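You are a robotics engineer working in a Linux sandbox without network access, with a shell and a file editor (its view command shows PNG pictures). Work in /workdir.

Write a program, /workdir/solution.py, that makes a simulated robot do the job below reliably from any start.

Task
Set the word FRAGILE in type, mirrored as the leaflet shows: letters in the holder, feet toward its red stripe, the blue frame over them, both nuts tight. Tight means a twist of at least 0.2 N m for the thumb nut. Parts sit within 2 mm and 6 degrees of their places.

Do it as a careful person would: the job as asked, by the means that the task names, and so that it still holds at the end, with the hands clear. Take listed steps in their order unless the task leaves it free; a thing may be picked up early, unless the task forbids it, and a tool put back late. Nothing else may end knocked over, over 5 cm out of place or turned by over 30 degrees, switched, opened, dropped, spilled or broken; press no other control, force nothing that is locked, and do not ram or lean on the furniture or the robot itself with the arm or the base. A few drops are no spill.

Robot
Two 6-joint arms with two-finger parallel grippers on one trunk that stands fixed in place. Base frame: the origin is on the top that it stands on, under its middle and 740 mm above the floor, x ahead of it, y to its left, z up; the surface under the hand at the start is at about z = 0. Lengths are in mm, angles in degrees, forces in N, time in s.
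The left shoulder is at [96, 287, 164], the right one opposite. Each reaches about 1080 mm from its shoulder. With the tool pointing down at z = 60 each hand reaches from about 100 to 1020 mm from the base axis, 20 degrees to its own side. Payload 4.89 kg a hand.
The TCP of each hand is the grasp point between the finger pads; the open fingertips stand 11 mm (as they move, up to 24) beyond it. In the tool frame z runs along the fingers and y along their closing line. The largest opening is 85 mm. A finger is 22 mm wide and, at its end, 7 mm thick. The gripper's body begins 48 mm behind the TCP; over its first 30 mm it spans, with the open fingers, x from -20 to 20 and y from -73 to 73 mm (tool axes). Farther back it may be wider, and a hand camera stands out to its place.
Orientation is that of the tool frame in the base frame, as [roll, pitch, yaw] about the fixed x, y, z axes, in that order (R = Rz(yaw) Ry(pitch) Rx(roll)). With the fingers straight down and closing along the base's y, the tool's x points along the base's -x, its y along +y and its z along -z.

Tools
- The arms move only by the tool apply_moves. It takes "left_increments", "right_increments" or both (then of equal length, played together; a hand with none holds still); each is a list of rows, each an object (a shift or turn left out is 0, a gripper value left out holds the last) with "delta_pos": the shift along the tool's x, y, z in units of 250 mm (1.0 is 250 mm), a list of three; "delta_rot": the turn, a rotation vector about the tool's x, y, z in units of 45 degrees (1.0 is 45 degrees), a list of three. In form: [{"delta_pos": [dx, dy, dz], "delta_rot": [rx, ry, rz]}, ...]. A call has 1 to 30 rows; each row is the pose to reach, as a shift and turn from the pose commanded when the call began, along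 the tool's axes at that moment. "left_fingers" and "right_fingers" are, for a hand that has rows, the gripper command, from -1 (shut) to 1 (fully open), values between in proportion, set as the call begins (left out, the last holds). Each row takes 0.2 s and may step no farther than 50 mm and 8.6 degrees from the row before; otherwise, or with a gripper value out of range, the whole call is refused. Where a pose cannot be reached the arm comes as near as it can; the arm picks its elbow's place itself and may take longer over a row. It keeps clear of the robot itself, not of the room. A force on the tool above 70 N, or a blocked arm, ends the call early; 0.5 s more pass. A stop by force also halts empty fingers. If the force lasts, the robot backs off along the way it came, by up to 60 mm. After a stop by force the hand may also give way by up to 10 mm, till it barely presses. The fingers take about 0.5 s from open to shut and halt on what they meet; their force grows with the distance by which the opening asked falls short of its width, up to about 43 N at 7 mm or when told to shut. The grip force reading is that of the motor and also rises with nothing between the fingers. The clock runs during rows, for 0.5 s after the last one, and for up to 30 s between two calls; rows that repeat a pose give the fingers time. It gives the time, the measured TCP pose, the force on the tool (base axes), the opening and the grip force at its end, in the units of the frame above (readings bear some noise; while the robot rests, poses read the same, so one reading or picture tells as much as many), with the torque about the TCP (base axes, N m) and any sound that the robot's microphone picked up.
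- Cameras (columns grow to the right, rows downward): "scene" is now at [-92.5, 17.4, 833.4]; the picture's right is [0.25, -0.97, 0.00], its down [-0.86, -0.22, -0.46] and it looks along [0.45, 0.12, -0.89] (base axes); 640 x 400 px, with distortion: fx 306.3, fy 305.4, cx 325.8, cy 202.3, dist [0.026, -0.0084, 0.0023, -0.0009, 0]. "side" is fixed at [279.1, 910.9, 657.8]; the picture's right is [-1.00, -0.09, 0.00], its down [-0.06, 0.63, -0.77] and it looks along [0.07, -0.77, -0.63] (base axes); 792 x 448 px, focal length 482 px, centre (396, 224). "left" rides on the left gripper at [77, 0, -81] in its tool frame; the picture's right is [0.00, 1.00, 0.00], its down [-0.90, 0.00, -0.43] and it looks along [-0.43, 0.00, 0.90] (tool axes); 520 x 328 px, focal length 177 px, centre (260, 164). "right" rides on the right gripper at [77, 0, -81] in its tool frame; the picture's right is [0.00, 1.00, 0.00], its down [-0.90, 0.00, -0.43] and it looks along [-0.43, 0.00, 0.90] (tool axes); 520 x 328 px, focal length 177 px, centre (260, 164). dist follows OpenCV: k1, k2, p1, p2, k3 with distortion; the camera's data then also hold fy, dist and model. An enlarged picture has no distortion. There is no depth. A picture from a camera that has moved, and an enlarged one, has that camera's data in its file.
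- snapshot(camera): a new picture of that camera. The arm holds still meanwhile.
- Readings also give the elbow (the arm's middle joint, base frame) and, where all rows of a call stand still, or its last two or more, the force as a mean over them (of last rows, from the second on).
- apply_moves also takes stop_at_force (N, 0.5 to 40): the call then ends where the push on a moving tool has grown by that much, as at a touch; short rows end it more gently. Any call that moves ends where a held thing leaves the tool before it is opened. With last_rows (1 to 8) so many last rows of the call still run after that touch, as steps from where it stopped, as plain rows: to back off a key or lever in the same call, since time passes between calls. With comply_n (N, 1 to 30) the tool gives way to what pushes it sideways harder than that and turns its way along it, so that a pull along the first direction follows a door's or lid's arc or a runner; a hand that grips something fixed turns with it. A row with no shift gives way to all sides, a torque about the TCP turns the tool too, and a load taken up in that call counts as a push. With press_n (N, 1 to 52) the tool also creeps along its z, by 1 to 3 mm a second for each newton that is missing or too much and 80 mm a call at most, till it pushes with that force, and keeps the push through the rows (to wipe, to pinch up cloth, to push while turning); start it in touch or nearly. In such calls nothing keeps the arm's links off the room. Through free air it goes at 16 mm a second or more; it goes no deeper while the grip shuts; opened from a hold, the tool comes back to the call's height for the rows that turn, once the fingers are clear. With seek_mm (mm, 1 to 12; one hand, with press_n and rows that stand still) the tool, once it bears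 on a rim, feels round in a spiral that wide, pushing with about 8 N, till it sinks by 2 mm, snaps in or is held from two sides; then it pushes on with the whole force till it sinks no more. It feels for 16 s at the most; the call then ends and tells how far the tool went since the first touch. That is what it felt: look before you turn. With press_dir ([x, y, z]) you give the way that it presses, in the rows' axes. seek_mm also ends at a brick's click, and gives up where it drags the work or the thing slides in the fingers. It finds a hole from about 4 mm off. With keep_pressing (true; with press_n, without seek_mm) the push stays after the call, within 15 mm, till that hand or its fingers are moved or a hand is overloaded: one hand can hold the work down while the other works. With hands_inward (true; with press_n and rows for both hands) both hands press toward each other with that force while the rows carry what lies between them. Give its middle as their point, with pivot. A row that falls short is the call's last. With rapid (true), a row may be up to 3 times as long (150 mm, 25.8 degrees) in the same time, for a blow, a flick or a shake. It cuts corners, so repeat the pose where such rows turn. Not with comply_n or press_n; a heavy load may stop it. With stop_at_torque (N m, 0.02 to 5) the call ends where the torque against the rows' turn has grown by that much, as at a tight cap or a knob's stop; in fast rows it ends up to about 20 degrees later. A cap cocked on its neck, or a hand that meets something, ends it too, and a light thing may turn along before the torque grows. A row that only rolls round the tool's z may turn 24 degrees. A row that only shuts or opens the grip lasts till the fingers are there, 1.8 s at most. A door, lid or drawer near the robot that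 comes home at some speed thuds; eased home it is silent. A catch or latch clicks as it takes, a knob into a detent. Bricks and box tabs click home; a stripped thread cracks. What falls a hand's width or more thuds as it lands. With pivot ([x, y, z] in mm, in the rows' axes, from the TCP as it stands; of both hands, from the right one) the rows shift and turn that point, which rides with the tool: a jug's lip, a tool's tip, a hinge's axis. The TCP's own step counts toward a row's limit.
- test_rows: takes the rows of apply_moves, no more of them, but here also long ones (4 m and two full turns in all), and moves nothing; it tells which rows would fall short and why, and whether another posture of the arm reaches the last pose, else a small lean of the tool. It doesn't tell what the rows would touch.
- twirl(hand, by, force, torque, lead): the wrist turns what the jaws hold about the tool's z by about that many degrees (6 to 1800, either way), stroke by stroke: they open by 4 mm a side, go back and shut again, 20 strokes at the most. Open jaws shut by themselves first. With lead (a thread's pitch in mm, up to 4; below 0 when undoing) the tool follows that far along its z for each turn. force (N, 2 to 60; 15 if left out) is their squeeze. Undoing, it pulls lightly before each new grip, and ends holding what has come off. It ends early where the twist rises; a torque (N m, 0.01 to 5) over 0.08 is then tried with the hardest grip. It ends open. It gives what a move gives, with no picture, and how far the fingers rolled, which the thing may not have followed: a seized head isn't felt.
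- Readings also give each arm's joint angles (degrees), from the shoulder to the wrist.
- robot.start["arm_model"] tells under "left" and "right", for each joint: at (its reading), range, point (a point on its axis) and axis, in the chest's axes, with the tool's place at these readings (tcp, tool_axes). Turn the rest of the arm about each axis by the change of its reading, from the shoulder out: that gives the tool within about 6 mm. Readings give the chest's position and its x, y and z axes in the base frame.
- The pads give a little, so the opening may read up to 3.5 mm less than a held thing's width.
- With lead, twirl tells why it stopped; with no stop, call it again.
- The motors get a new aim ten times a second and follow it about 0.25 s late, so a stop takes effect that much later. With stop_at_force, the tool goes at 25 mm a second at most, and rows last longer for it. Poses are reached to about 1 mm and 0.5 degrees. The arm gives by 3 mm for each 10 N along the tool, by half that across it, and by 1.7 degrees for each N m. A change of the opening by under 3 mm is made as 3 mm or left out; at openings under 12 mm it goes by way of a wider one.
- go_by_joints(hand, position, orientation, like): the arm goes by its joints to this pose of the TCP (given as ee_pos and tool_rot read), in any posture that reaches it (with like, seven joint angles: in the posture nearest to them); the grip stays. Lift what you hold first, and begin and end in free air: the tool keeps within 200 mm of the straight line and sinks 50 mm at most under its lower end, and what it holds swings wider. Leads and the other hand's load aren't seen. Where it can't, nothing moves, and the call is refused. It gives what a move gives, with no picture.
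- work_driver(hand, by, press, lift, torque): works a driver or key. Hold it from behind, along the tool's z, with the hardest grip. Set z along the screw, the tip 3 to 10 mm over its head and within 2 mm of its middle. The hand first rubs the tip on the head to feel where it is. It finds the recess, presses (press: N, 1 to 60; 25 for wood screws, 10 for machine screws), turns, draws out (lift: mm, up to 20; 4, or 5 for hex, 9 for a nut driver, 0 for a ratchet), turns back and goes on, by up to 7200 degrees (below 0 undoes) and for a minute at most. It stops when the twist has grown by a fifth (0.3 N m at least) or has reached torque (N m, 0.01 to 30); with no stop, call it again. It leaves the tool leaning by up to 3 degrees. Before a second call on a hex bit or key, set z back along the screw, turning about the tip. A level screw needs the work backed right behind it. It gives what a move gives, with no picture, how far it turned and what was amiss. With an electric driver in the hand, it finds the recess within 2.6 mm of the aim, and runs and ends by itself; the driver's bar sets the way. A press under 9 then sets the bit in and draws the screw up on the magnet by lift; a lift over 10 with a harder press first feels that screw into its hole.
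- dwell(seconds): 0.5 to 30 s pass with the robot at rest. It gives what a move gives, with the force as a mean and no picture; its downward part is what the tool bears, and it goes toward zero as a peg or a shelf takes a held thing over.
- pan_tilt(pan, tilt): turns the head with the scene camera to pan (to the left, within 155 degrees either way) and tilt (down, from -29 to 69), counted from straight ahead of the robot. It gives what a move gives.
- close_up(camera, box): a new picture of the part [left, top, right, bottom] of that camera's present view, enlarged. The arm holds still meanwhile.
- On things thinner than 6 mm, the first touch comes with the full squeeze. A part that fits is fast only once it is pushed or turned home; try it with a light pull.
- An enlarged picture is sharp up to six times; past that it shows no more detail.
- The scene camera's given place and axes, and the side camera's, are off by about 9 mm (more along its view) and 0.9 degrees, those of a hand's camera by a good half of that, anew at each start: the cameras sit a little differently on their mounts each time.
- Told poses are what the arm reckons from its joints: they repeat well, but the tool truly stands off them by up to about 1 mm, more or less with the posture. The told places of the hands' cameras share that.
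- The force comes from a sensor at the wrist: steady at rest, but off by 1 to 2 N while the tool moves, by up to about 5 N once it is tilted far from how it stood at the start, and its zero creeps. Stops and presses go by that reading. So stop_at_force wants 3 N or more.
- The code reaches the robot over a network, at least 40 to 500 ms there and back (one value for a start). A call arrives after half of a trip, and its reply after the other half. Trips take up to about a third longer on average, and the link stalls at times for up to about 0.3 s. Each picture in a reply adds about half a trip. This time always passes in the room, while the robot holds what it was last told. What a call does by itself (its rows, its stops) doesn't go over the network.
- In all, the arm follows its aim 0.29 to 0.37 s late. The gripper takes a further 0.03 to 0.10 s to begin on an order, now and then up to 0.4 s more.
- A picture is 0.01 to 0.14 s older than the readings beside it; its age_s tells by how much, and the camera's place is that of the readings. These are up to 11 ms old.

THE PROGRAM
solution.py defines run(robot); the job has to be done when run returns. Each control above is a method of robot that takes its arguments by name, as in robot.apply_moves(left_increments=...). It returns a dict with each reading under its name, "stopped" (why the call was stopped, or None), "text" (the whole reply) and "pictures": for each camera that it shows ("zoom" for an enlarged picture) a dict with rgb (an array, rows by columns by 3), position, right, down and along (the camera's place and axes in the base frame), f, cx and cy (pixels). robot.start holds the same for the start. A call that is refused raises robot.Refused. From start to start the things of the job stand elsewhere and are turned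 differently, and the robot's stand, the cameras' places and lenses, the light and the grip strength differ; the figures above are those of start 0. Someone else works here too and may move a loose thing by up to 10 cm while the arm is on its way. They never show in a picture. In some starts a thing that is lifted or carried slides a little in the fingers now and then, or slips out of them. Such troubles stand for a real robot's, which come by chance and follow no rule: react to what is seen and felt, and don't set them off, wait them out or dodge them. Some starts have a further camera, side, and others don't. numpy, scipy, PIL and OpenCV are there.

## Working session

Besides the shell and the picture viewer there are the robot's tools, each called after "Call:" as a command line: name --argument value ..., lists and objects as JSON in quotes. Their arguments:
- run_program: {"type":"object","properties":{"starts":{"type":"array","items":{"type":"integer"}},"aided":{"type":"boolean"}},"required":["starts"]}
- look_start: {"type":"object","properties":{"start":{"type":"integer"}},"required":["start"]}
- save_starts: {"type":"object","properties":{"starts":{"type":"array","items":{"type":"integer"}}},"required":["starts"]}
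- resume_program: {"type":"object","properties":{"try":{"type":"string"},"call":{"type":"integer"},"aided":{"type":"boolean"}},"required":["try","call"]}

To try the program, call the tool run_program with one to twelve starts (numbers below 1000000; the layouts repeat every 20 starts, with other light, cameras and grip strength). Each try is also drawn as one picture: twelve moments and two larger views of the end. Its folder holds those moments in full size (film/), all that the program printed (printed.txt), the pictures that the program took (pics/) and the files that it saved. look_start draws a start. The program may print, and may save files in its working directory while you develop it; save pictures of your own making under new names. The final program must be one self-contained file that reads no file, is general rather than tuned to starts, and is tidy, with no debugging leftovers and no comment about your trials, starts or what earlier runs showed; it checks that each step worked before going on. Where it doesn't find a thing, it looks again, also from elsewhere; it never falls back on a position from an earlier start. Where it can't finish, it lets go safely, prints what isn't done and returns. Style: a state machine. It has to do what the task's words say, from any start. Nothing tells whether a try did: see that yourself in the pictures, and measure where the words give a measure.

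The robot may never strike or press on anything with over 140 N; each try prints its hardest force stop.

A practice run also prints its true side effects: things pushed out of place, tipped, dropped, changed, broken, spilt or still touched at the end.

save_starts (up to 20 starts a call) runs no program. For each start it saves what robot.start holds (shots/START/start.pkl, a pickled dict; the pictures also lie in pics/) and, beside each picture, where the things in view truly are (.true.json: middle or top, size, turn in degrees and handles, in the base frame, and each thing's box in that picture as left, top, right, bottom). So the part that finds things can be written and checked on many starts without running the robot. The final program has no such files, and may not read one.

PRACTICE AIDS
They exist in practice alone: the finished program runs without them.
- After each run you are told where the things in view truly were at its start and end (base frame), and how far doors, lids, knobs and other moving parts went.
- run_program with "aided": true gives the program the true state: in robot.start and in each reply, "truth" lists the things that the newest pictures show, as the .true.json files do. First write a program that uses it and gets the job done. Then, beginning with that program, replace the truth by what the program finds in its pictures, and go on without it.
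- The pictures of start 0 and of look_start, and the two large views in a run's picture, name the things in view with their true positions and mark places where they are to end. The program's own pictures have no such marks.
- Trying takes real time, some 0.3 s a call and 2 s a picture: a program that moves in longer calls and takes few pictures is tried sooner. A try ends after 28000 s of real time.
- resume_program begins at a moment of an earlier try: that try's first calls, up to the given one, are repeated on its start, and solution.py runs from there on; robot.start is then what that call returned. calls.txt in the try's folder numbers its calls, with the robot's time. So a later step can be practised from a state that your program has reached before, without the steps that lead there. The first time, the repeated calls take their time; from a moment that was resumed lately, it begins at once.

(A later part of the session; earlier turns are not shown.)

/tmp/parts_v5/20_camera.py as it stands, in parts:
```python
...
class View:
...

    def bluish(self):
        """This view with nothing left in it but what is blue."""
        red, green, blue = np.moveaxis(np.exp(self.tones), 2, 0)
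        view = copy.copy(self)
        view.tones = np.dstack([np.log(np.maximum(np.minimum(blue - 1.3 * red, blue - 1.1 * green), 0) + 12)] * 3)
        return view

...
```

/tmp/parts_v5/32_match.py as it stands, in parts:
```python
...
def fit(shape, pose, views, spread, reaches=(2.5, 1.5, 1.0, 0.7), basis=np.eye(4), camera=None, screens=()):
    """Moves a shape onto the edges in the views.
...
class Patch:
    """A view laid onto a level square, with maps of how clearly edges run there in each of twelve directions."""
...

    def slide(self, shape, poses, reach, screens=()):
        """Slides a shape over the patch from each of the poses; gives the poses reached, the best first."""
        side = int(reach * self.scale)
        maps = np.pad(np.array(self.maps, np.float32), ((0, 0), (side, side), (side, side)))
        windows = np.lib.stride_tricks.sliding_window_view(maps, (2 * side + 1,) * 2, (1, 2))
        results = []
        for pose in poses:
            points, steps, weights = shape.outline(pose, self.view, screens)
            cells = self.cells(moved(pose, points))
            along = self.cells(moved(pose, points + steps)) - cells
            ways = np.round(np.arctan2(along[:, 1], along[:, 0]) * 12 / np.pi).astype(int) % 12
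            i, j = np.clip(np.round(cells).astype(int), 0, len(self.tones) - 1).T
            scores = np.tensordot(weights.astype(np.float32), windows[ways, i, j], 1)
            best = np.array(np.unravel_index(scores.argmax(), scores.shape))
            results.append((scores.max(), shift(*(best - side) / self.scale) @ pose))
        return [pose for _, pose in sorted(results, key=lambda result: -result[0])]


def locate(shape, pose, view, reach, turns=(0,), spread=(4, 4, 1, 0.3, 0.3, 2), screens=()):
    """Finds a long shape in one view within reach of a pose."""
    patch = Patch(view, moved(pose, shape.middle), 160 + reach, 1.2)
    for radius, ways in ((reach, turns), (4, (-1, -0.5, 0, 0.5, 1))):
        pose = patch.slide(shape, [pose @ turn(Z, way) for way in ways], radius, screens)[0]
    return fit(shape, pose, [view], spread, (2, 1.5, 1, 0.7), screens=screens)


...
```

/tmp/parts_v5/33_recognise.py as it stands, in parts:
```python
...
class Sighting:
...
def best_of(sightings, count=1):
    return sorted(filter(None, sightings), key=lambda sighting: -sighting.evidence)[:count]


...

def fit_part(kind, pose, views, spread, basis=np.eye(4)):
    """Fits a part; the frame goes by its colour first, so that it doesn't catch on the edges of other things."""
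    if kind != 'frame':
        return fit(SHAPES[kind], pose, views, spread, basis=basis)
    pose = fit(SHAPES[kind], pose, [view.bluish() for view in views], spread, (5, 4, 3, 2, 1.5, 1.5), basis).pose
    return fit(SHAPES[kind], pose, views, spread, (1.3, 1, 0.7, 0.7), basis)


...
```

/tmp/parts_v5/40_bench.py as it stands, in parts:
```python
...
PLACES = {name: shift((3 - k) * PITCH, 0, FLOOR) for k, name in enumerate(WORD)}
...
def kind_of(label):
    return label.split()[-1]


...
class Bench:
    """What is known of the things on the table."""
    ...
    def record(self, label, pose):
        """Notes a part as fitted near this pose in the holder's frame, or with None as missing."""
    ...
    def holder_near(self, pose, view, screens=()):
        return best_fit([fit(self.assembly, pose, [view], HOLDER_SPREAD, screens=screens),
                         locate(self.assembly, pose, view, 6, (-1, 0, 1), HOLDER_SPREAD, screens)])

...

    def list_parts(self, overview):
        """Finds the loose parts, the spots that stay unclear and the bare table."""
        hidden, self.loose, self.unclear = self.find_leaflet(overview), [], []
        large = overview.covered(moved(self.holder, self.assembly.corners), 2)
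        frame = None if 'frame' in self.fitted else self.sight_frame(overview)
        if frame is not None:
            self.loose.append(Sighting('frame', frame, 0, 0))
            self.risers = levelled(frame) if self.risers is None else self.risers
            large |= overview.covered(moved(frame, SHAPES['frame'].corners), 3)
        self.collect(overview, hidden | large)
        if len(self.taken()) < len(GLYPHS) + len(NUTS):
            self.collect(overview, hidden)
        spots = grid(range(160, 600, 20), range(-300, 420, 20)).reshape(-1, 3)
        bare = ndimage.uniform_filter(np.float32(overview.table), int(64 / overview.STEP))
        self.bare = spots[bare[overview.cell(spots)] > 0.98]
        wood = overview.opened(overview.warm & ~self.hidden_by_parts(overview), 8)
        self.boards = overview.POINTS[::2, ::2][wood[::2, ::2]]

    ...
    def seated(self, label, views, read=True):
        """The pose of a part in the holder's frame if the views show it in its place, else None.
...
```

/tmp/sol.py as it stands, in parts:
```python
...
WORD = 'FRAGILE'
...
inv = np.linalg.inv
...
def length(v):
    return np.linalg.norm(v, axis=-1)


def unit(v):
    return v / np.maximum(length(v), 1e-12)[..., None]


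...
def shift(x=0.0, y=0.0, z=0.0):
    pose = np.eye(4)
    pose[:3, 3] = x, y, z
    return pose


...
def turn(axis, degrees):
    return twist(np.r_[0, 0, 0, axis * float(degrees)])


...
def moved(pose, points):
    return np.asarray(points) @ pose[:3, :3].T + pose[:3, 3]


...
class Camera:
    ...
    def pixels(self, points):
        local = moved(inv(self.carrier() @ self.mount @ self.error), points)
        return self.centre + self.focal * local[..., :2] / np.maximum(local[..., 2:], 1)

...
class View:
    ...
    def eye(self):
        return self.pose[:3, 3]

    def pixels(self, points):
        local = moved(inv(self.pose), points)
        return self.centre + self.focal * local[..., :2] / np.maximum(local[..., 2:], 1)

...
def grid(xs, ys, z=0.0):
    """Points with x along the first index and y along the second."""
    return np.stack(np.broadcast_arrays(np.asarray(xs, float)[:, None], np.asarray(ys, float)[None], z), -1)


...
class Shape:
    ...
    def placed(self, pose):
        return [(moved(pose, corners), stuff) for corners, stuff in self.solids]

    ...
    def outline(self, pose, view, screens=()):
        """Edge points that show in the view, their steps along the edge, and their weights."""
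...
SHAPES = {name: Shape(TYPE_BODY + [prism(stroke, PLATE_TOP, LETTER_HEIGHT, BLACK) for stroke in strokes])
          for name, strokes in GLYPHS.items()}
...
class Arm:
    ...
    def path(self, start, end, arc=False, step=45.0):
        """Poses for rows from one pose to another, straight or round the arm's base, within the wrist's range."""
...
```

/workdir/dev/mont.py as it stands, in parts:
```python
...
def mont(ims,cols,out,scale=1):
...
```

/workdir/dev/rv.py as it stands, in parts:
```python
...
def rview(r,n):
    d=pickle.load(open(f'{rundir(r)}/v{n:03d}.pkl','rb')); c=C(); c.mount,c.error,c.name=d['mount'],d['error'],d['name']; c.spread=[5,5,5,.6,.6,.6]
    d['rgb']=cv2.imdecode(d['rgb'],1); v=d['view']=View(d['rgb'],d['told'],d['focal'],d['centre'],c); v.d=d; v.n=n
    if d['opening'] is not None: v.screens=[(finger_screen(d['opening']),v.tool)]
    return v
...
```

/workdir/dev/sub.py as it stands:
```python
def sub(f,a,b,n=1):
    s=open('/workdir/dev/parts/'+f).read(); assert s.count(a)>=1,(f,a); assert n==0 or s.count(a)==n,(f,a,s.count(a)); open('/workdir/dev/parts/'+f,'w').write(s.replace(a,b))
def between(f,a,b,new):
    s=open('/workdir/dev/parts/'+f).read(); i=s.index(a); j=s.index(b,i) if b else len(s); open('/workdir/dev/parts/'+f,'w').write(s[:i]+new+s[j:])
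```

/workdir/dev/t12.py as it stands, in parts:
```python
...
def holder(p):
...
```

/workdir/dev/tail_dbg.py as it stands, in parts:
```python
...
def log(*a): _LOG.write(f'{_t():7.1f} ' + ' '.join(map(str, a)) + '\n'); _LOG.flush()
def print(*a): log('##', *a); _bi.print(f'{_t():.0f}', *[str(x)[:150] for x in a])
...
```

```bash
cd /workdir/dev; export OMP_NUM_THREADS=1; cat > /tmp/e3.py <<'EOF'
from sub import *
sub('33_recognise.py', "def fit_part(kind, pose, views, spread, basis=np.eye(4)):", '''def find_tumbled(kind, views, centre, screens):
    """The best fit to two or more views of a letter or nut that lies near a point in any attitude at all."""
    shape = SHAPES[kind]
    attitudes = [turn(Z, heading) @ turn(Y, tilt) @ turn(Z, spin) @ shift(*-shape.middle)
                 for tilt in range(0, 181, 15)
                 for heading in np.linspace(0, 360, int(24 * np.sin(np.radians(tilt))) + 1, endpoint=False)
                 for spin in range(0, 1 if kind == 'nut' else 180, 15)]
    poses = [shift(*centre) @ attitude for attitude in attitudes]
    scores, slid = zip(*(Patch(view, centre, 55, 1.3).scores(shape, poses, 14) for view in views))
    fits = []
    for k in np.argsort(-np.sum(scores, 0))[:30]:
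        sights = [unit(moved(each[k], shape.middle) - view.eye) for each, view in zip(slid, views)]
        aside = np.array([np.eye(3) - np.outer(sight, sight) for sight in sights])
        middle = np.linalg.lstsq(np.vstack(aside), np.hstack([a @ view.eye for a, view in zip(aside, views)]))[0]
        fits.append(fit(shape, shift(*middle) @ attitudes[k], views, (4, 4, 4, 9, 9, 9), (3, 2.5, 2, 1.5, 1, 0.7),
                        screens=screens))
    best = best_of(fits)[0]
    return Sighting(kind, best.pose, best.share, best.evidence)


def fit_part(kind, pose, views, spread, basis=np.eye(4)):''')
between('32_match.py', "    def slide(self", "def locate(", '''    def scores(self, shape, poses, reach, screens=()):
        """Slides a shape over the patch from each of the poses; gives how well it matches and the poses reached."""
        side = int(reach * self.scale)
        maps = np.pad(np.array(self.maps, np.float32), ((0, 0), (side, side), (side, side)))
        windows = np.lib.stride_tricks.sliding_window_view(maps, (2 * side + 1,) * 2, (1, 2))
        results = []
        for pose in poses:
            points, steps, weights = shape.outline(pose, self.view, screens)
            cells = self.cells(moved(pose, points))
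            along = self.cells(moved(pose, points + steps)) - cells
            ways = np.round(np.arctan2(along[:, 1], along[:, 0]) * 12 / np.pi).astype(int) % 12
            i, j = np.clip(np.round(cells).astype(int), 0, len(self.tones) - 1).T
            scores = np.tensordot(weights.astype(np.float32), windows[ways, i, j], 1)
            best = np.array(np.unravel_index(scores.argmax(), scores.shape))
            results.append((scores.max(), shift(*(best - side) / self.scale) @ pose))
        return tuple(map(np.array, zip(*results)))

    def slide(self, shape, poses, reach, screens=()):
        """The poses reached by sliding, the best first."""
        scores, poses = self.scores(shape, poses, reach, screens)
        return poses[np.argsort(-scores)]


''')
sub('40_bench.py', "    def list_parts(self, overview):", '''    def strays(self, views):
        """Points on the holder at which both views show bronze or brass that no fitted part accounts for."""
        step = 2.5
        layer = grid(np.arange(-150, 151, step), np.arange(-35, 36, step))
        points = moved(self.holder, layer[:, :, None] + np.arange(15, 76, step)[:, None] * Z)
        metal, unexplained = True, False
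        for view in views:
            red, green, blue = np.moveaxis(view.tones, 2, 0)
            warm = (red - blue > 0.28) & (green - blue > 0.1)
            known = np.zeros(warm.shape, np.uint8)
            for label, pose in self.fitted.items():
                for corners, stuff in SHAPES[kind_of(label)].placed(self.holder @ pose) * (label != 'frame'):
                    cv2.fillConvexPoly(known, cv2.convexHull(np.int32(view.pixels(corners))), 1)
            known = cv2.dilate(known, np.ones((5, 5))) > 0
            warm = cv2.morphologyEx(np.uint8(warm), cv2.MORPH_CLOSE, np.ones((9, 9))) > 0
            column, row = np.moveaxis(np.clip(np.int32(view.pixels(points)), 0, view.size - 1), -1, 0)
            metal &= warm[row, column]
            unexplained |= (warm & ~known)[row, column]
        density = ndimage.gaussian_filter(np.float32(metal & unexplained), 8 / step, mode='constant')
        peaks = (density == ndimage.maximum_filter(density, int(36 / step))) & (density > 0.1)
        return sorted(zip(density[peaks], points[peaks]), key=lambda peak: -peak[0])

    def list_parts(self, overview):''')
EOF
PYTHONPATH=. python /tmp/e3.py
cat > t49.py <<'EOF'
# strays on all recorded holder views
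from rv import *
import re
def cases(pat):
    for d in sorted(glob.glob(f'/workdir/runs/{pat}')):
        if not os.path.exists(d+'/log.txt'): continue
        r=d.split('/')[-1]; S=pickle.load(open(d+'/states.pkl','rb'))
        for m in re.finditer(r'holder_views \[(\d+), (\d+)\]',open(d+'/log.txt').read()):
            yield r,int(m[1]),int(m[2]),S
import os
def setup(r,a,b,S):
    nxt=[s for s in S if s[1]>=b]
    if not nxt: return
    s=nxt[0][2]; B=Bench(); B.holder=s['holder']; B.leaflet=s['leaflet']; B.risers=s['risers']; B.fitted=dict(s['fitted'])
    V=[rview(r,a),rview(r,b)]
    if B.fitted: B.record(*list(B.fitted.items())[0])
    for v in V: v.told=B.holder@inv(B.holder_near(B.holder,v).pose)@v.told
    return B,V
def one(c):
    r,a,b,S=c; x=setup(*c)
    if not x: return
    B,V=x; t=time.time(); out=B.strays(V); t=time.time()-t
    tr=[]
    for T in {str(t['centre']):t for v in V for t in v.d['truth'] or []}.values():
        q=moved(inv(B.holder),T['centre'])
        if ('letter' in T['name'] or 'nut' in T['name']) and abs(q[0])<160 and abs(q[1])<50 and not any(length(q[:2]-PLACES[l][:2,3])<3 for l in B.fitted if l!='frame'): tr.append((T['name'][:9],q.round().tolist(),T['tilt']))
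    return f"{r} {a} n={len(B.fitted)} {[(round(float(d),2),moved(inv(B.holder),p).round().tolist()) for d,p in out]} TRUE {tr}" if out or tr else ''
if __name__=='__main__':
    from multiprocessing import Pool
    C=list(cases(sys.argv[1])); res=Pool(2).map(one,C); print(len(C)); print('\n'.join(x for x in res if x))
EOF
time python t49.py '02[456]*'
```

```text
183
024_start161 14 n=0 [(0.66, [140.0, -20.0, 45.0]), (0.54, [-132.0, 28.0, 65.0]), (0.29, [-143.0, -0.0, 68.0])] TRUE []
024_start161 47 n=3 [(0.72, [135.0, -18.0, 28.0]), (0.38, [-142.0, 30.0, 68.0])] TRUE []
024_start161 62 n=3 [(0.74, [135.0, -17.0, 28.0]), (0.33, [-142.0, 30.0, 68.0])] TRUE []
024_start161 120 n=7 [(0.75, [135.0, -13.0, 30.0])] TRUE []
024_start161 149 n=7 [(0.76, [135.0, -12.0, 30.0])] TRUE []
024_start161 177 n=7 [(0.77, [135.0, -15.0, 30.0])] TRUE []
024_start161 204 n=7 [(0.78, [135.0, -15.0, 30.0])] TRUE []
024_start161 234 n=7 [(0.78, [135.0, -15.0, 30.0])] TRUE []
024_start161 263 n=7 [(0.79, [135.0, -15.0, 30.0])] TRUE []
024_start161 289 n=7 [(0.78, [135.0, -15.0, 30.0])] TRUE []
024_start161 317 n=7 [(0.79, [135.0, -15.0, 30.0])] TRUE []
024_start161 343 n=7 [(0.8, [135.0, -15.0, 30.0])] TRUE []
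024_start161 373 n=7 [(0.8, [135.0, -18.0, 30.0])] TRUE []
024_start161 402 n=7 [(0.8, [135.0, -17.0, 30.0])] TRUE []
024_start161 431 n=7 [(0.82, [135.0, -18.0, 30.0])] TRUE []
024_start161 447 n=7 [(0.71, [135.0, -15.0, 28.0])] TRUE []
024_start161 477 n=7 [(0.73, [135.0, -18.0, 28.0])] TRUE []
024_start161 506 n=7 [(0.73, [135.0, -18.0, 28.0])] TRUE []
024_start161 534 n=7 [(0.74, [135.0, -18.0, 28.0])] TRUE []
024_start162 22 n=0 [(0.81, [135.0, 10.0, 45.0]), (0.51, [-143.0, 18.0, 68.0])] TRUE []
024_start162 50 n=1 [(0.81, [135.0, 10.0, 45.0]), (0.5, [-142.0, 18.0, 68.0])] TRUE []
024_start162 115 n=9 [(0.92, [135.0, -18.0, 60.0]), (0.92, [135.0, 18.0, 60.0]), (0.52, [-142.0, 18.0, 68.0])] TRUE []
024_start162 139 n=9 [(0.92, [135.0, -18.0, 60.0]), (0.92, [135.0, 18.0, 60.0]), (0.48, [-142.0, 17.0, 68.0])] TRUE []
024_start162 165 n=9 [(0.93, [135.0, 18.0, 60.0]), (0.92, [135.0, -18.0, 60.0]), (0.49, [-142.0, 18.0, 68.0])] TRUE []
024_start162 189 n=9 [(0.93, [135.0, 18.0, 60.0]), (0.93, [135.0, -18.0, 60.0]), (0.48, [-143.0, 20.0, 68.0])] TRUE []
024_start165 22 n=0 [(0.89, [-138.0, 18.0, 60.0]), (0.53, [142.0, -18.0, 65.0])] TRUE []
024_start165 84 n=8 [(0.89, [-138.0, 18.0, 60.0]), (0.56, [142.0, -20.0, 68.0]), (0.4, [145.0, 22.0, 68.0])] TRUE []
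024_start168 22 n=0 [(0.83, [135.0, 10.0, 38.0]), (0.3, [-145.0, 20.0, 70.0])] TRUE []
024_start168 45 n=0 [(0.84, [135.0, 0.0, 38.0]), (0.31, [-145.0, 18.0, 70.0])] TRUE []
024_start168 68 n=0 [(0.84, [135.0, 2.0, 38.0]), (0.3, [-145.0, 18.0, 70.0])] TRUE []
024_start168 91 n=0 [(0.83, [135.0, 5.0, 38.0]), (0.3, [-145.0, 18.0, 70.0])] TRUE []
024_start168 123 n=1 [(0.83, [135.0, 2.0, 38.0]), (0.29, [-145.0, 18.0, 70.0])] TRUE []
024_start168 146 n=1 [(0.83, [135.0, 2.0, 38.0]), (0.29, [-145.0, 18.0, 70.0])] TRUE []
024_start168 170 n=1 [(0.83, [135.0, 0.0, 38.0]), (0.31, [-145.0, 18.0, 70.0])] TRUE []
024_start168 193 n=1 [(0.83, [135.0, -2.0, 38.0]), (0.3, [-145.0, 18.0, 70.0])] TRUE []
024_start168 232 n=2 [(0.84, [135.0, -5.0, 38.0]), (0.31, [-145.0, 18.0, 70.0])] TRUE []
024_start168 266 n=2 [(0.83, [135.0, -2.0, 38.0]), (0.29, [-145.0, 18.0, 70.0])] TRUE []
024_start168 304 n=3 [(0.84, [135.0, -2.0, 38.0]), (0.3, [-145.0, 18.0, 70.0])] TRUE []
024_start168 375 n=5 [(0.82, [135.0, -5.0, 38.0]), (0.3, [-145.0, 17.0, 70.0])] TRUE []
024_start168 396 n=5 [(0.84, [135.0, -10.0, 38.0]), (0.29, [-145.0, 18.0, 70.0])] TRUE []
024_start168 419 n=5 [(0.83, [135.0, -8.0, 38.0]), (0.29, [-145.0, 18.0, 70.0])] TRUE []
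024_start168 448 n=5 [(0.83, [135.0, -10.0, 38.0]), (0.29, [-145.0, 17.0, 70.0])] TRUE []
024_start168 467 n=5 [(0.83, [135.0, -10.0, 38.0]), (0.29, [-145.0, 18.0, 70.0])] TRUE []
024_start168 494 n=5 [(0.83, [135.0, -12.0, 38.0]), (0.29, [-145.0, 18.0, 70.0])] TRUE []
024_start168 546 n=5 [(0.83, [135.0, -10.0, 38.0]), (0.3, [-145.0, 17.0, 70.0])] TRUE []
024_start168 571 n=5 [(0.83, [135.0, -12.0, 38.0]), (0.3, [-145.0, 18.0, 70.0])] TRUE []
024_start172 139 n=9 [(0.12, [97.0, -23.0, 72.0])] TRUE []
024_start172 168 n=9 [(0.11, [97.0, -23.0, 72.0])] TRUE []
024_start173 22 n=0 [(0.59, [140.0, -20.0, 45.0]), (0.36, [-145.0, 25.0, 68.0])] TRUE []
024_start173 81 n=7 [(0.8, [140.0, -5.0, 62.0]), (0.36, [-145.0, 28.0, 68.0])] TRUE []
024_start173 111 n=8 [(0.86, [138.0, -18.0, 62.0]), (0.35, [-145.0, 28.0, 68.0])] TRUE []
024_start173 138 n=9 [(0.89, [135.0, -15.0, 62.0]), (0.35, [-145.0, 25.0, 68.0])] TRUE []
024_start173 186 n=9 [(0.89, [135.0, -15.0, 62.0]), (0.36, [-145.0, 25.0, 68.0])] TRUE []
024_start173 234 n=9 [(0.89, [135.0, -15.0, 62.0]), (0.36, [-145.0, 25.0, 68.0])] TRUE []
024_start173 285 n=9 [(0.9, [135.0, -15.0, 60.0]), (0.36, [-145.0, 25.0, 68.0])] TRUE []
024_start173 334 n=9 [(0.89, [135.0, -15.0, 62.0]), (0.35, [-145.0, 25.0, 68.0])] TRUE []
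024_start173 375 n=9 [(0.89, [135.0, -15.0, 62.0]), (0.35, [-145.0, 25.0, 68.0])] TRUE []
024_start173 424 n=9 [(0.89, [135.0, -15.0, 62.0]), (0.35, [-145.0, 25.0, 68.0])] TRUE []
024_start173 474 n=9 [(0.89, [135.0, -15.0, 62.0]), (0.36, [-145.0, 25.0, 68.0])] TRUE []
024_start173 525 n=9 [(0.89, [135.0, -15.0, 62.0]), (0.35, [-145.0, 25.0, 68.0])] TRUE []
024_start173 574 n=9 [(0.89, [135.0, -15.0, 62.0]), (0.36, [-145.0, 25.0, 68.0])] TRUE []
024_start173 622 n=9 [(0.89, [135.0, -15.0, 62.0]), (0.35, [-145.0, 25.0, 68.0])] TRUE []
024_start173 671 n=9 [(0.9, [135.0, -15.0, 60.0]), (0.35, [-145.0, 28.0, 68.0])] TRUE []
024_start173 719 n=9 [(0.89, [135.0, -15.0, 62.0]), (0.35, [-145.0, 25.0, 68.0])] TRUE []
024_start175 22 n=0 [(0.38, [-143.0, -27.0, 38.0])] TRUE []
024_start175 45 n=0 [(0.38, [-143.0, -30.0, 40.0])] TRUE []
025_start181 22 n=0 [(0.62, [140.0, -20.0, 45.0]), (0.4, [-143.0, 27.0, 68.0])] TRUE []
025_start181 95 n=7 [(0.69, [140.0, -15.0, 65.0]), (0.24, [-145.0, 25.0, 70.0])] TRUE []
025_start181 149 n=7 [(0.7, [140.0, -15.0, 65.0]), (0.23, [-145.0, 25.0, 70.0])] TRUE []
025_start181 201 n=7 [(0.69, [140.0, -15.0, 65.0]), (0.24, [-145.0, 25.0, 70.0])] TRUE []
025_start181 254 n=7 [(0.7, [140.0, -15.0, 65.0]), (0.23, [-145.0, 25.0, 70.0])] TRUE []
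025_start181 306 n=7 [(0.7, [140.0, -15.0, 65.0]), (0.24, [-145.0, 25.0, 70.0])] TRUE []
025_start181 356 n=7 [(0.69, [140.0, -15.0, 65.0]), (0.24, [-145.0, 25.0, 70.0])] TRUE []
025_start181 407 n=7 [(0.69, [140.0, -15.0, 65.0]), (0.24, [-145.0, 25.0, 70.0])] TRUE []
025_start181 459 n=7 [(0.7, [140.0, -15.0, 65.0]), (0.25, [-145.0, 25.0, 70.0])] TRUE []
025_start181 510 n=7 [(0.69, [140.0, -15.0, 65.0]), (0.23, [-145.0, 25.0, 70.0])] TRUE []
025_start182 22 n=0 [(0.79, [135.0, 15.0, 42.0]), (0.79, [135.0, -15.0, 42.0]), (0.2, [-148.0, 15.0, 72.0])] TRUE []
025_start182 53 n=0 [(0.78, [138.0, -2.0, 45.0]), (0.4, [-145.0, 15.0, 70.0])] TRUE []
025_start182 114 n=5 [(0.74, [135.0, 25.0, 60.0]), (0.41, [-145.0, 18.0, 70.0]), (0.33, [145.0, -20.0, 70.0]), (0.33, [-25.0, -12.0, 22.0]), (0.25, [-70.0, -8.0, 20.0])] TRUE [('letter e ', [-72.0, 1.0, 32.0], 0), ('letter i ', [-24.0, 1.0, 32.0], 0)]
025_start182 172 n=5 [(0.74, [135.0, 25.0, 60.0]), (0.44, [-143.0, 18.0, 70.0]), (0.33, [-22.0, -12.0, 22.0]), (0.33, [145.0, -18.0, 70.0]), (0.26, [-20.0, 5.0, 48.0]), (0.26, [-70.0, -8.0, 20.0])] TRUE [('letter e ', [-72.0, 0.0, 32.0], 0), ('letter i ', [-24.0, 0.0, 32.0], 0)]
025_start182 229 n=5 [(0.74, [138.0, 25.0, 60.0]), (0.44, [-142.0, 18.0, 70.0]), (0.34, [-23.0, -13.0, 22.0]), (0.32, [145.0, -18.0, 70.0]), (0.26, [-20.0, 5.0, 48.0]), (0.25, [-70.0, -8.0, 20.0])] TRUE [('letter e ', [-72.0, 0.0, 32.0], 0), ('letter i ', [-24.0, 0.0, 32.0], 0)]
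025_start182 286 n=5 [(0.74, [135.0, 25.0, 60.0]), (0.45, [-142.0, 18.0, 70.0]), (0.33, [-22.0, -12.0, 22.0]), (0.33, [145.0, -20.0, 70.0]), (0.26, [-20.0, 5.0, 48.0]), (0.26, [-70.0, -8.0, 20.0])] TRUE [('letter e ', [-72.0, 0.0, 32.0], 0), ('letter i ', [-24.0, 0.0, 32.0], 0)]
025_start182 342 n=5 [(0.74, [138.0, 25.0, 60.0]), (0.43, [-145.0, 18.0, 68.0]), (0.33, [-22.0, -12.0, 22.0]), (0.33, [145.0, -20.0, 70.0]), (0.26, [-20.0, 5.0, 48.0]), (0.25, [-70.0, -8.0, 20.0])] TRUE [('letter e ', [-72.0, 1.0, 32.0], 0), ('letter i ', [-24.0, 0.0, 32.0], 0)]
025_start182 397 n=5 [(0.74, [135.0, 25.0, 60.0]), (0.45, [-145.0, 18.0, 68.0]), (0.34, [-22.0, -12.0, 22.0]), (0.33, [145.0, -20.0, 70.0]), (0.26, [-70.0, -8.0, 20.0])] TRUE [('letter e ', [-72.0, 1.0, 32.0], 0), ('letter i ', [-24.0, 0.0, 32.0], 0)]
025_start182 454 n=5 [(0.74, [135.0, 25.0, 60.0]), (0.42, [-145.0, 17.0, 70.0]), (0.33, [145.0, -20.0, 70.0]), (0.33, [-22.0, -13.0, 22.0]), (0.26, [-20.0, 5.0, 48.0]), (0.25, [-70.0, -10.0, 20.0])] TRUE [('letter e ', [-72.0, 0.0, 32.0], 0), ('letter i ', [-24.0, 0.0, 32.0], 0)]
025_start182 511 n=5 [(0.74, [135.0, 25.0, 60.0]), (0.43, [-145.0, 20.0, 68.0]), (0.33, [-22.0, -12.0, 22.0]), (0.33, [145.0, -20.0, 70.0]), (0.26, [-20.0, 5.0, 48.0]), (0.25, [-70.0, -8.0, 20.0])] TRUE [('letter e ', [-72.0, 1.0, 32.0], 0), ('letter i ', [-24.0, 0.0, 32.0], 0)]
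025_start188 22 n=0 [(0.76, [137.0, 2.0, 60.0]), (0.66, [-143.0, 15.0, 65.0])] TRUE []
025_start188 54 n=0 [(0.77, [138.0, -5.0, 58.0]), (0.62, [-142.0, 20.0, 65.0])] TRUE []
025_start190 76 n=5 [(0.44, [-7.0, 25.0, 68.0])] TRUE []
025_start193 22 n=0 [(0.55, [142.0, -20.0, 45.0]), (0.47, [-142.0, 25.0, 68.0])] TRUE []
025_start193 95 n=7 [(0.86, [138.0, -17.0, 60.0]), (0.37, [-145.0, 28.0, 68.0])] TRUE []
025_start193 129 n=8 [(0.86, [138.0, -18.0, 62.0]), (0.37, [-145.0, 27.0, 68.0])] TRUE []
025_start195 22 n=0 [(0.36, [-143.0, -30.0, 40.0])] TRUE []
025_start195 65 n=4 [(0.39, [-142.0, -30.0, 40.0])] TRUE []
025_start195 134 n=8 [(0.41, [-140.0, -30.0, 45.0])] TRUE []
026_start201 22 n=0 [(0.58, [140.0, -20.0, 50.0]), (0.53, [-142.0, 25.0, 68.0])] TRUE []
026_start201 46 n=0 [(0.62, [140.0, -20.0, 48.0]), (0.45, [-142.0, 27.0, 68.0])] TRUE []
026_start201 79 n=2 [(0.63, [140.0, -20.0, 48.0]), (0.45, [-142.0, 28.0, 68.0])] TRUE []
026_start201 104 n=2 [(0.61, [140.0, -20.0, 48.0]), (0.45, [-142.0, 28.0, 68.0])] TRUE []
026_start201 161 n=7 [(0.84, [138.0, -15.0, 62.0]), (0.2, [-148.0, 28.0, 70.0])] TRUE []
026_start204 22 n=0 [(0.78, [135.0, -8.0, 55.0]), (0.63, [-142.0, -8.0, 65.0])] TRUE []
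026_start204 46 n=0 [(0.78, [138.0, -10.0, 55.0]), (0.65, [-143.0, 15.0, 65.0])] TRUE []
026_start204 75 n=1 [(0.78, [138.0, 10.0, 55.0]), (0.65, [-143.0, -5.0, 65.0])] TRUE []
026_start204 99 n=1 [(0.78, [138.0, -8.0, 55.0]), (0.65, [-142.0, -5.0, 65.0])] TRUE []
026_start204 182 n=7 [(0.78, [137.0, -10.0, 55.0]), (0.65, [-142.0, 15.0, 65.0])] TRUE []
026_start204 229 n=7 [(0.78, [138.0, -5.0, 55.0]), (0.64, [-142.0, 10.0, 65.0])] TRUE []
026_start204 257 n=7 [(0.78, [135.0, -12.0, 58.0]), (0.64, [-142.0, 12.0, 65.0])] TRUE []
026_start204 287 n=8 [(0.89, [138.0, -8.0, 60.0]), (0.64, [-142.0, 8.0, 65.0])] TRUE []
026_start206 22 n=0 [(0.77, [-137.0, -10.0, 55.0]), (0.64, [142.0, 10.0, 65.0])] TRUE []
026_start206 46 n=0 [(0.77, [-138.0, 13.0, 52.0]), (0.77, [-135.0, -12.0, 55.0]), (0.6, [142.0, 18.0, 68.0])] TRUE []
026_start206 103 n=6 [(0.76, [-135.0, -13.0, 55.0]), (0.59, [142.0, 15.0, 68.0])] TRUE []
026_start206 164 n=7 [(0.79, [-135.0, -2.0, 55.0]), (0.59, [143.0, 15.0, 68.0])] TRUE []
026_start206 211 n=7 [(0.8, [-135.0, -13.0, 55.0]), (0.6, [142.0, 18.0, 68.0])] TRUE []
026_start206 240 n=8 [(0.91, [-138.0, -12.0, 60.0]), (0.6, [142.0, 15.0, 68.0])] TRUE [('thumb nut', [-159.0, -6.0, 7.0], 8)]
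026_start207 22 n=0 [(0.75, [140.0, -20.0, 65.0]), (0.58, [-140.0, 20.0, 62.0])] TRUE []
026_start207 45 n=0 [(0.55, [142.0, -22.0, 68.0]), (0.51, [-140.0, 20.0, 55.0])] TRUE []
026_start207 67 n=0 [(0.55, [142.0, -22.0, 68.0]), (0.51, [-140.0, 20.0, 55.0])] TRUE []
026_start207 108 n=4 [(0.7, [140.0, -23.0, 65.0]), (0.62, [-140.0, 18.0, 60.0])] TRUE [('letter e ', [148.0, -42.0, 21.0], 79)]
026_start207 137 n=5 [(0.55, [142.0, -22.0, 68.0]), (0.51, [-140.0, 20.0, 55.0]), (0.2, [142.0, -32.0, 28.0])] TRUE [('letter e ', [148.0, -42.0, 21.0], 79)]
026_start207 178 n=7 [(0.76, [-140.0, 20.0, 62.0]), (0.55, [142.0, -22.0, 68.0])] TRUE []
026_start207 225 n=8 [(0.76, [-140.0, 20.0, 62.0]), (0.55, [142.0, -23.0, 68.0])] TRUE []
026_start209 85 n=3 [(0.87, [30.0, 3.0, 32.0])] TRUE [('letter r ', [28.0, 5.0, 31.0], 94)]
026_start209 120 n=5 [(0.87, [28.0, 0.0, 32.0]), (0.11, [-60.0, -30.0, 72.0])] TRUE [('letter r ', [26.0, 3.0, 33.0], 109)]
026_start209 150 n=5 [(0.85, [28.0, 0.0, 32.0]), (0.12, [-60.0, -30.0, 72.0])] TRUE [('letter r ', [25.0, 3.0, 33.0], 105)]
026_start209 179 n=5 [(0.85, [28.0, 0.0, 32.0]), (0.12, [-60.0, -30.0, 72.0])] TRUE [('letter r ', [25.0, 3.0, 33.0], 103)]
026_start209 209 n=5 [(0.85, [28.0, 0.0, 32.0]), (0.13, [-60.0, -30.0, 70.0])] TRUE [('letter r ', [25.0, 3.0, 33.0], 103)]
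026_start209 237 n=5 [(0.8, [25.0, -3.0, 32.0]), (0.14, [-60.0, -30.0, 70.0])] TRUE [('letter r ', [23.0, 1.0, 30.0], 99)]
026_start209 266 n=5 [(0.77, [25.0, -3.0, 32.0]), (0.14, [-60.0, -30.0, 72.0])] TRUE [('letter r ', [23.0, 1.0, 31.0], 98)]
026_start209 295 n=5 [(0.77, [25.0, -3.0, 32.0]), (0.16, [-60.0, -30.0, 70.0])] TRUE [('letter r ', [22.0, 1.0, 31.0], 98)]
026_start211 22 n=0 [(0.57, [140.0, -18.0, 60.0]), (0.32, [-143.0, 20.0, 68.0]), (0.27, [-142.0, -28.0, 62.0])] TRUE []
026_start211 46 n=0 [(0.61, [140.0, -18.0, 58.0]), (0.37, [-142.0, 25.0, 68.0]), (0.23, [-142.0, -20.0, 65.0])] TRUE []
026_start211 70 n=0 [(0.73, [-92.0, 18.0, 30.0]), (0.62, [140.0, -18.0, 58.0]), (0.29, [-142.0, 25.0, 68.0]), (0.21, [-145.0, -22.0, 62.0])] TRUE [('letter g ', [-91.0, 21.0, 33.0], 120)]
026_start211 103 n=2 [(0.74, [-92.0, 17.0, 30.0]), (0.61, [140.0, -18.0, 58.0]), (0.37, [-142.0, 25.0, 68.0]), (0.2, [-145.0, -23.0, 62.0])] TRUE [('letter g ', [-91.0, 21.0, 33.0], 120)]
026_start211 141 n=4 [(0.78, [-95.0, 20.0, 30.0]), (0.61, [140.0, -18.0, 58.0]), (0.21, [-135.0, 22.0, 60.0]), (0.2, [-145.0, -23.0, 62.0])] TRUE [('letter g ', [-96.0, 22.0, 32.0], 122)]
026_start214 71 n=0 [(0.9, [-85.0, -2.0, 32.0])] TRUE [('letter e ', [-91.0, -3.0, 29.0], 111)]
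026_start214 95 n=0 [(0.9, [-85.0, -2.0, 32.0])] TRUE [('letter e ', [-91.0, -3.0, 29.0], 111)]
026_start214 186 n=6 [(0.91, [-85.0, -2.0, 32.0])] TRUE [('letter e ', [-90.0, -3.0, 29.0], 111)]
026_start214 248 n=6 [(0.91, [-85.0, -3.0, 32.0])] TRUE [('letter e ', [-91.0, -3.0, 29.0], 111)]
026_start214 281 n=6 [(0.91, [-85.0, -2.0, 32.0])] TRUE [('letter e ', [-91.0, -3.0, 29.0], 111)]
026_start214 343 n=6 [(0.91, [-85.0, -2.0, 32.0])] TRUE [('letter e ', [-91.0, -3.0, 29.0], 111)]
026_start214 402 n=6 [(0.91, [-85.0, -3.0, 32.0])] TRUE [('letter e ', [-91.0, -3.0, 29.0], 111)]
real	2m36.811s
user	4m43.495s
sys	0m21.844s
```

```bash
cd /workdir/dev; export OMP_NUM_THREADS=1; cat > /tmp/e4.py <<'EOF'
from sub import *
between('40_bench.py', "    def strays(self, views):", "    def list_parts(", '''    def strays(self, views):
        """Points on the holder where all views show bronze or brass, though one of them ought to show none."""
        step = 2.5
        layer = grid(np.arange(-150, 151, step), np.arange(-40, 41, step))
        points = moved(self.holder, layer[:, :, None] + np.arange(10, 76, step)[:, None] * Z)
        fitted = [solid for label, pose in self.fitted.items() if label != 'frame'
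                  for solid in SHAPES[kind_of(label)].placed(self.holder @ pose)]
        metal, unexpected = True, False
        for view in views:
            red, green, blue = np.moveaxis(view.tones, 2, 0)
            warm = ndimage.binary_closing((red - blue > 0.28) & (green - blue > 0.1), np.ones((9, 9)))
            bare = view.silhouette(SHAPES['holder'].placed(self.holder))
            bare &= ~ndimage.binary_dilation(view.silhouette(fitted), np.ones((5, 5)))
            column, row = np.moveaxis(np.clip(np.int32(view.pixels(points)), 0, view.size - 1), -1, 0)
            metal &= warm[row, column]
            unexpected |= bare[row, column]
        density = ndimage.gaussian_filter(np.float32(metal & unexpected), 8 / step, mode='constant')
        peaks = (density == ndimage.maximum_filter(density, int(36 / step))) & (density > 0.1)
        return sorted(zip(density[peaks], points[peaks]), key=lambda peak: -peak[0])

''')
sub('20_camera.py', "    def bluish(self):", '''    def silhouette(self, solids):
        mask = np.zeros(self.size[::-1], np.uint8)
        for corners, _ in solids:
            cv2.fillConvexPoly(mask, cv2.convexHull(np.int32(self.pixels(corners))), 1)
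        return mask > 0

    def bluish(self):''')
EOF
PYTHONPATH=. python /tmp/e4.py; python t49.py '02[456]*' | awk '!seen[$1 $3]++' | cut -c1-200
cat > t50.py <<'EOF'
from t49 import *
for c in cases('025_start182'):
    if c[1] in (114,172):
        B,V=setup(*c); print(c[1],list(B.fitted),[ (l,B.seated(l,V) is not None) for l in WORD])
EOF
python t50.py
```

```text
183
024_start161 47 n=3 [(0.31, [135.0, -18.0, 18.0])] TRUE []
024_start161 120 n=7 [(0.34, [132.0, -18.0, 20.0])] TRUE []
024_start168 22 n=0 [(0.2, [132.0, -2.0, 25.0])] TRUE []
024_start168 123 n=1 [(0.2, [133.0, -2.0, 25.0])] TRUE []
024_start168 232 n=2 [(0.19, [128.0, -3.0, 32.0])] TRUE []
024_start168 304 n=3 [(0.19, [132.0, -5.0, 25.0])] TRUE []
024_start168 375 n=5 [(0.15, [130.0, -3.0, 30.0])] TRUE []
025_start182 114 n=5 [(0.38, [-25.0, -10.0, 20.0]), (0.32, [-73.0, -8.0, 18.0])] TRUE [('letter e ', [-72.0, 1.0, 32.0], 0), ('letter i ', [-24.0, 1.0, 32.0], 0)]
026_start206 240 n=8 [] TRUE [('thumb nut', [-159.0, -6.0, 7.0], 8)]
026_start207 108 n=4 [] TRUE [('letter e ', [148.0, -42.0, 21.0], 79)]
026_start207 137 n=5 [] TRUE [('letter e ', [148.0, -42.0, 21.0], 79)]
026_start209 85 n=3 [(0.87, [30.0, 3.0, 32.0])] TRUE [('letter r ', [28.0, 5.0, 31.0], 94)]
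026_start209 120 n=5 [(0.87, [28.0, 0.0, 30.0])] TRUE [('letter r ', [26.0, 3.0, 33.0], 109)]
026_start211 70 n=0 [(0.75, [-92.0, 18.0, 28.0])] TRUE [('letter g ', [-91.0, 21.0, 33.0], 120)]
026_start211 103 n=2 [(0.75, [-92.0, 17.0, 28.0])] TRUE [('letter g ', [-91.0, 21.0, 33.0], 120)]
026_start211 141 n=4 [(0.79, [-95.0, 20.0, 30.0])] TRUE [('letter g ', [-96.0, 22.0, 32.0], 122)]
026_start214 71 n=0 [(0.91, [-88.0, -2.0, 30.0])] TRUE [('letter e ', [-91.0, -3.0, 29.0], 111)]
026_start214 186 n=6 [(0.92, [-85.0, -2.0, 30.0])] TRUE [('letter e ', [-90.0, -3.0, 29.0], 111)]
114 ['L', 'R', 'F', 'G', 'A'] [('F', True), ('R', True), ('A', True), ('G', True), ('I', False), ('L', True), ('E', False)]
172 ['L', 'R', 'F', 'G', 'A'] [('F', True), ('R', True), ('A', True), ('G', True), ('I', False), ('L', True), ('E', False)]
```

```bash
cd /workdir/dev; export OMP_NUM_THREADS=1; cat > t50.py <<'EOF'
from t49 import *
L=[('025_start182',114),('025_start182',115),('024_start161',47),('024_start161',48),('024_start168',22),('024_start168',23)]
mont([pic(rview(r,n),text=r[-3:]) for r,n in L],2,'/tmp/v/a.png')
EOF
rm -f /tmp/v/a.png; python t50.py; grep -e "##" -e "^ *[0-9.]* CARRY" /workdir/runs/025_start182/log.txt | head -14 | cut -c1-130
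```

```text
  283.1 CARRY E
  284.9 ## CARRY: the left arm stopped: stopped in row 4 (left hand): the held thing left the tool; the commanded pose is now the 
  365.4 CARRY E
  400.8 CARRY L
  443.3 CARRY R
  508.5 CARRY F
  545.2 CARRY I
  587.2 CARRY G
  662.3 CARRY 
  701.7 CARRY A
  741.6 CARRY frame
  750.8 ## CARRY: practice drop of frame at [298.0, 2.3, 91.0, 84.1, 179.6]
 1096.1 ## SEARCH: no part that can be taken was found for: I, E
 1431.5 ## SEARCH: no part that can be taken was found for: I, E
```

View /tmp/v/a.png

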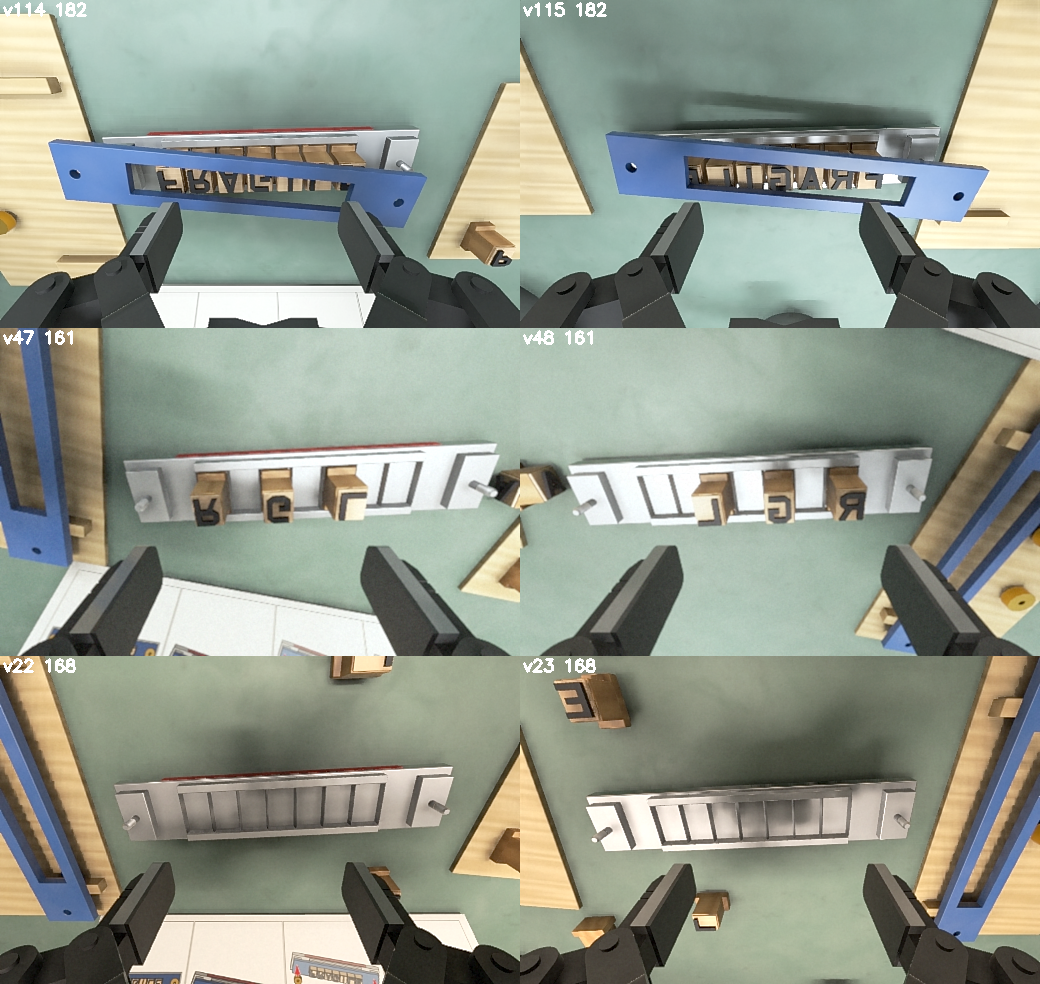

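```bash
cd /workdir/dev; export OMP_NUM_THREADS=1; cat > t50.py <<'EOF'
from t49 import *
def one(c):
    x=setup(*c)
    if not x: return
    B,V=x; out=[]
    if len(B.fitted)<3 or 'frame' in B.fitted: return
    for v in V:
        rb=v.tones@[1,0,-1]; gb=v.tones@[0,1,-1]
        fs=v.silhouette([s for l,p in B.fitted.items() for s in SHAPES[l].placed(B.holder@p)]); h=v.silhouette(SHAPES['holder'].placed(B.holder))&~ndimage.binary_dilation(fs,np.ones((5,5)))
        h=ndimage.binary_erosion(h,np.ones((3,3))); fs=ndimage.binary_erosion(fs,np.ones((3,3)))&(v.tones.mean(2)>np.median(v.tones[fs].mean(1))-.3); m=np.median(rb[h]); g=np.median(gb[h])
        out.append(f'steel {m:.2f} {np.percentile(rb[h]-m,[90,97]).round(2)} letters {np.percentile(rb[fs]-m,[5,15,50]).round(2)} gb {np.percentile(gb[fs]-g,[5,15]).round(2)}')
    return c[0]+' '+' | '.join(out)
seen=set()
for c in cases('02[456]*'):
    if c[0] in seen: continue
    x=one(c)
    if x: print(x); seen.add(c[0])
EOF
python t50.py
```

```text
024_start161 steel -0.01 [0.07 0.56] letters [0.13 0.22 0.48] gb [0.06 0.13] | steel -0.02 [0.05 0.45] letters [0.07 0.14 0.42] gb [0.03 0.09]
024_start168 steel 0.17 [0.04 0.7 ] letters [0.21 0.37 0.49] gb [0.12 0.21] | steel 0.15 [0.04 0.08] letters [0.2  0.39 0.51] gb [0.1  0.21]
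024_start172 steel -0.05 [0.13 0.6 ] letters [0.03 0.2  0.4 ] gb [0.01 0.1 ] | steel -0.05 [0.01 0.02] letters [0.11 0.33 0.48] gb [0.04 0.18]
024_start173 steel 0.01 [0.13 0.77] letters [0.29 0.41 0.54] gb [0.16 0.23] | steel -0.00 [0.05 0.07] letters [0.02 0.18 0.42] gb [0.01 0.1 ]
025_start181 steel -0.08 [0.06 0.54] letters [-0.73 -0.44  0.44] gb [-0.43 -0.32] | steel -0.06 [0.04 0.05] letters [0.  0.2 0.4] gb [-0.02  0.09]
025_start182 steel -0.07 [0.66 0.8 ] letters [-0.83 -0.8   0.06] gb [-0.49 -0.46] | steel -0.14 [0.14 0.5 ] letters [-0.6  -0.39  0.01] gb [-0.38 -0.28]
025_start190 steel 0.01 [0.03 0.04] letters [0.02 0.2  0.46] gb [-0.    0.09] | steel 0.00 [0.05 0.75] letters [0.27 0.4  0.58] gb [0.14 0.22]
025_start193 steel 0.11 [0.16 0.84] letters [-0.4   0.35  0.53] gb [-0.26  0.2 ] | steel 0.10 [0.05 0.07] letters [-0.68 -0.18  0.38] gb [-0.39 -0.15]
025_start195 steel 0.01 [0.04 0.06] letters [0.33 0.41 0.55] gb [0.18 0.22] | steel 0.00 [0.06 0.39] letters [0.16 0.35 0.48] gb [0.08 0.19]
026_start201 steel 0.10 [0.08 0.61] letters [0.21 0.36 0.49] gb [0.11 0.21] | steel 0.09 [0.04 0.07] letters [0.07 0.27 0.43] gb [0.03 0.14]
026_start203 steel 0.02 [0.03 0.06] letters [0.06 0.3  0.44] gb [0.03 0.16] | steel 0.02 [0.09 0.66] letters [0.09 0.27 0.47] gb [0.04 0.17]
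026_start204 steel 0.05 [0.09 0.62] letters [0.27 0.37 0.51] gb [0.16 0.21] | steel 0.04 [0.05 0.07] letters [0.07 0.24 0.4 ] gb [0.04 0.13]
026_start206 steel 0.05 [0.05 0.06] letters [0.3  0.39 0.55] gb [0.16 0.21] | steel 0.04 [0.09 0.68] letters [0.02 0.2  0.42] gb [0.01 0.1 ]
026_start207 steel 0.02 [0.03 0.04] letters [0.22 0.33 0.5 ] gb [0.1  0.18] | steel 0.01 [0.04 0.6 ] letters [0.01 0.22 0.42] gb [-0.01  0.1 ]
026_start209 steel -0.02 [0.55 0.68] letters [0.04 0.25 0.44] gb [0.   0.14] | steel -0.03 [0.64 0.73] letters [0.03 0.3  0.46] gb [0.01 0.18]
026_start211 steel -0.02 [0.22 0.72] letters [0.24 0.35 0.49] gb [0.14 0.2 ] | steel -0.06 [0.6 0.8] letters [0.08 0.21 0.43] gb [0.02 0.13]
026_start214 steel 0.15 [0.6  0.74] letters [0.1  0.31 0.44] gb [0.05 0.15] | steel 0.14 [0.73 0.83] letters [0.27 0.38 0.53] gb [0.15 0.22]
```

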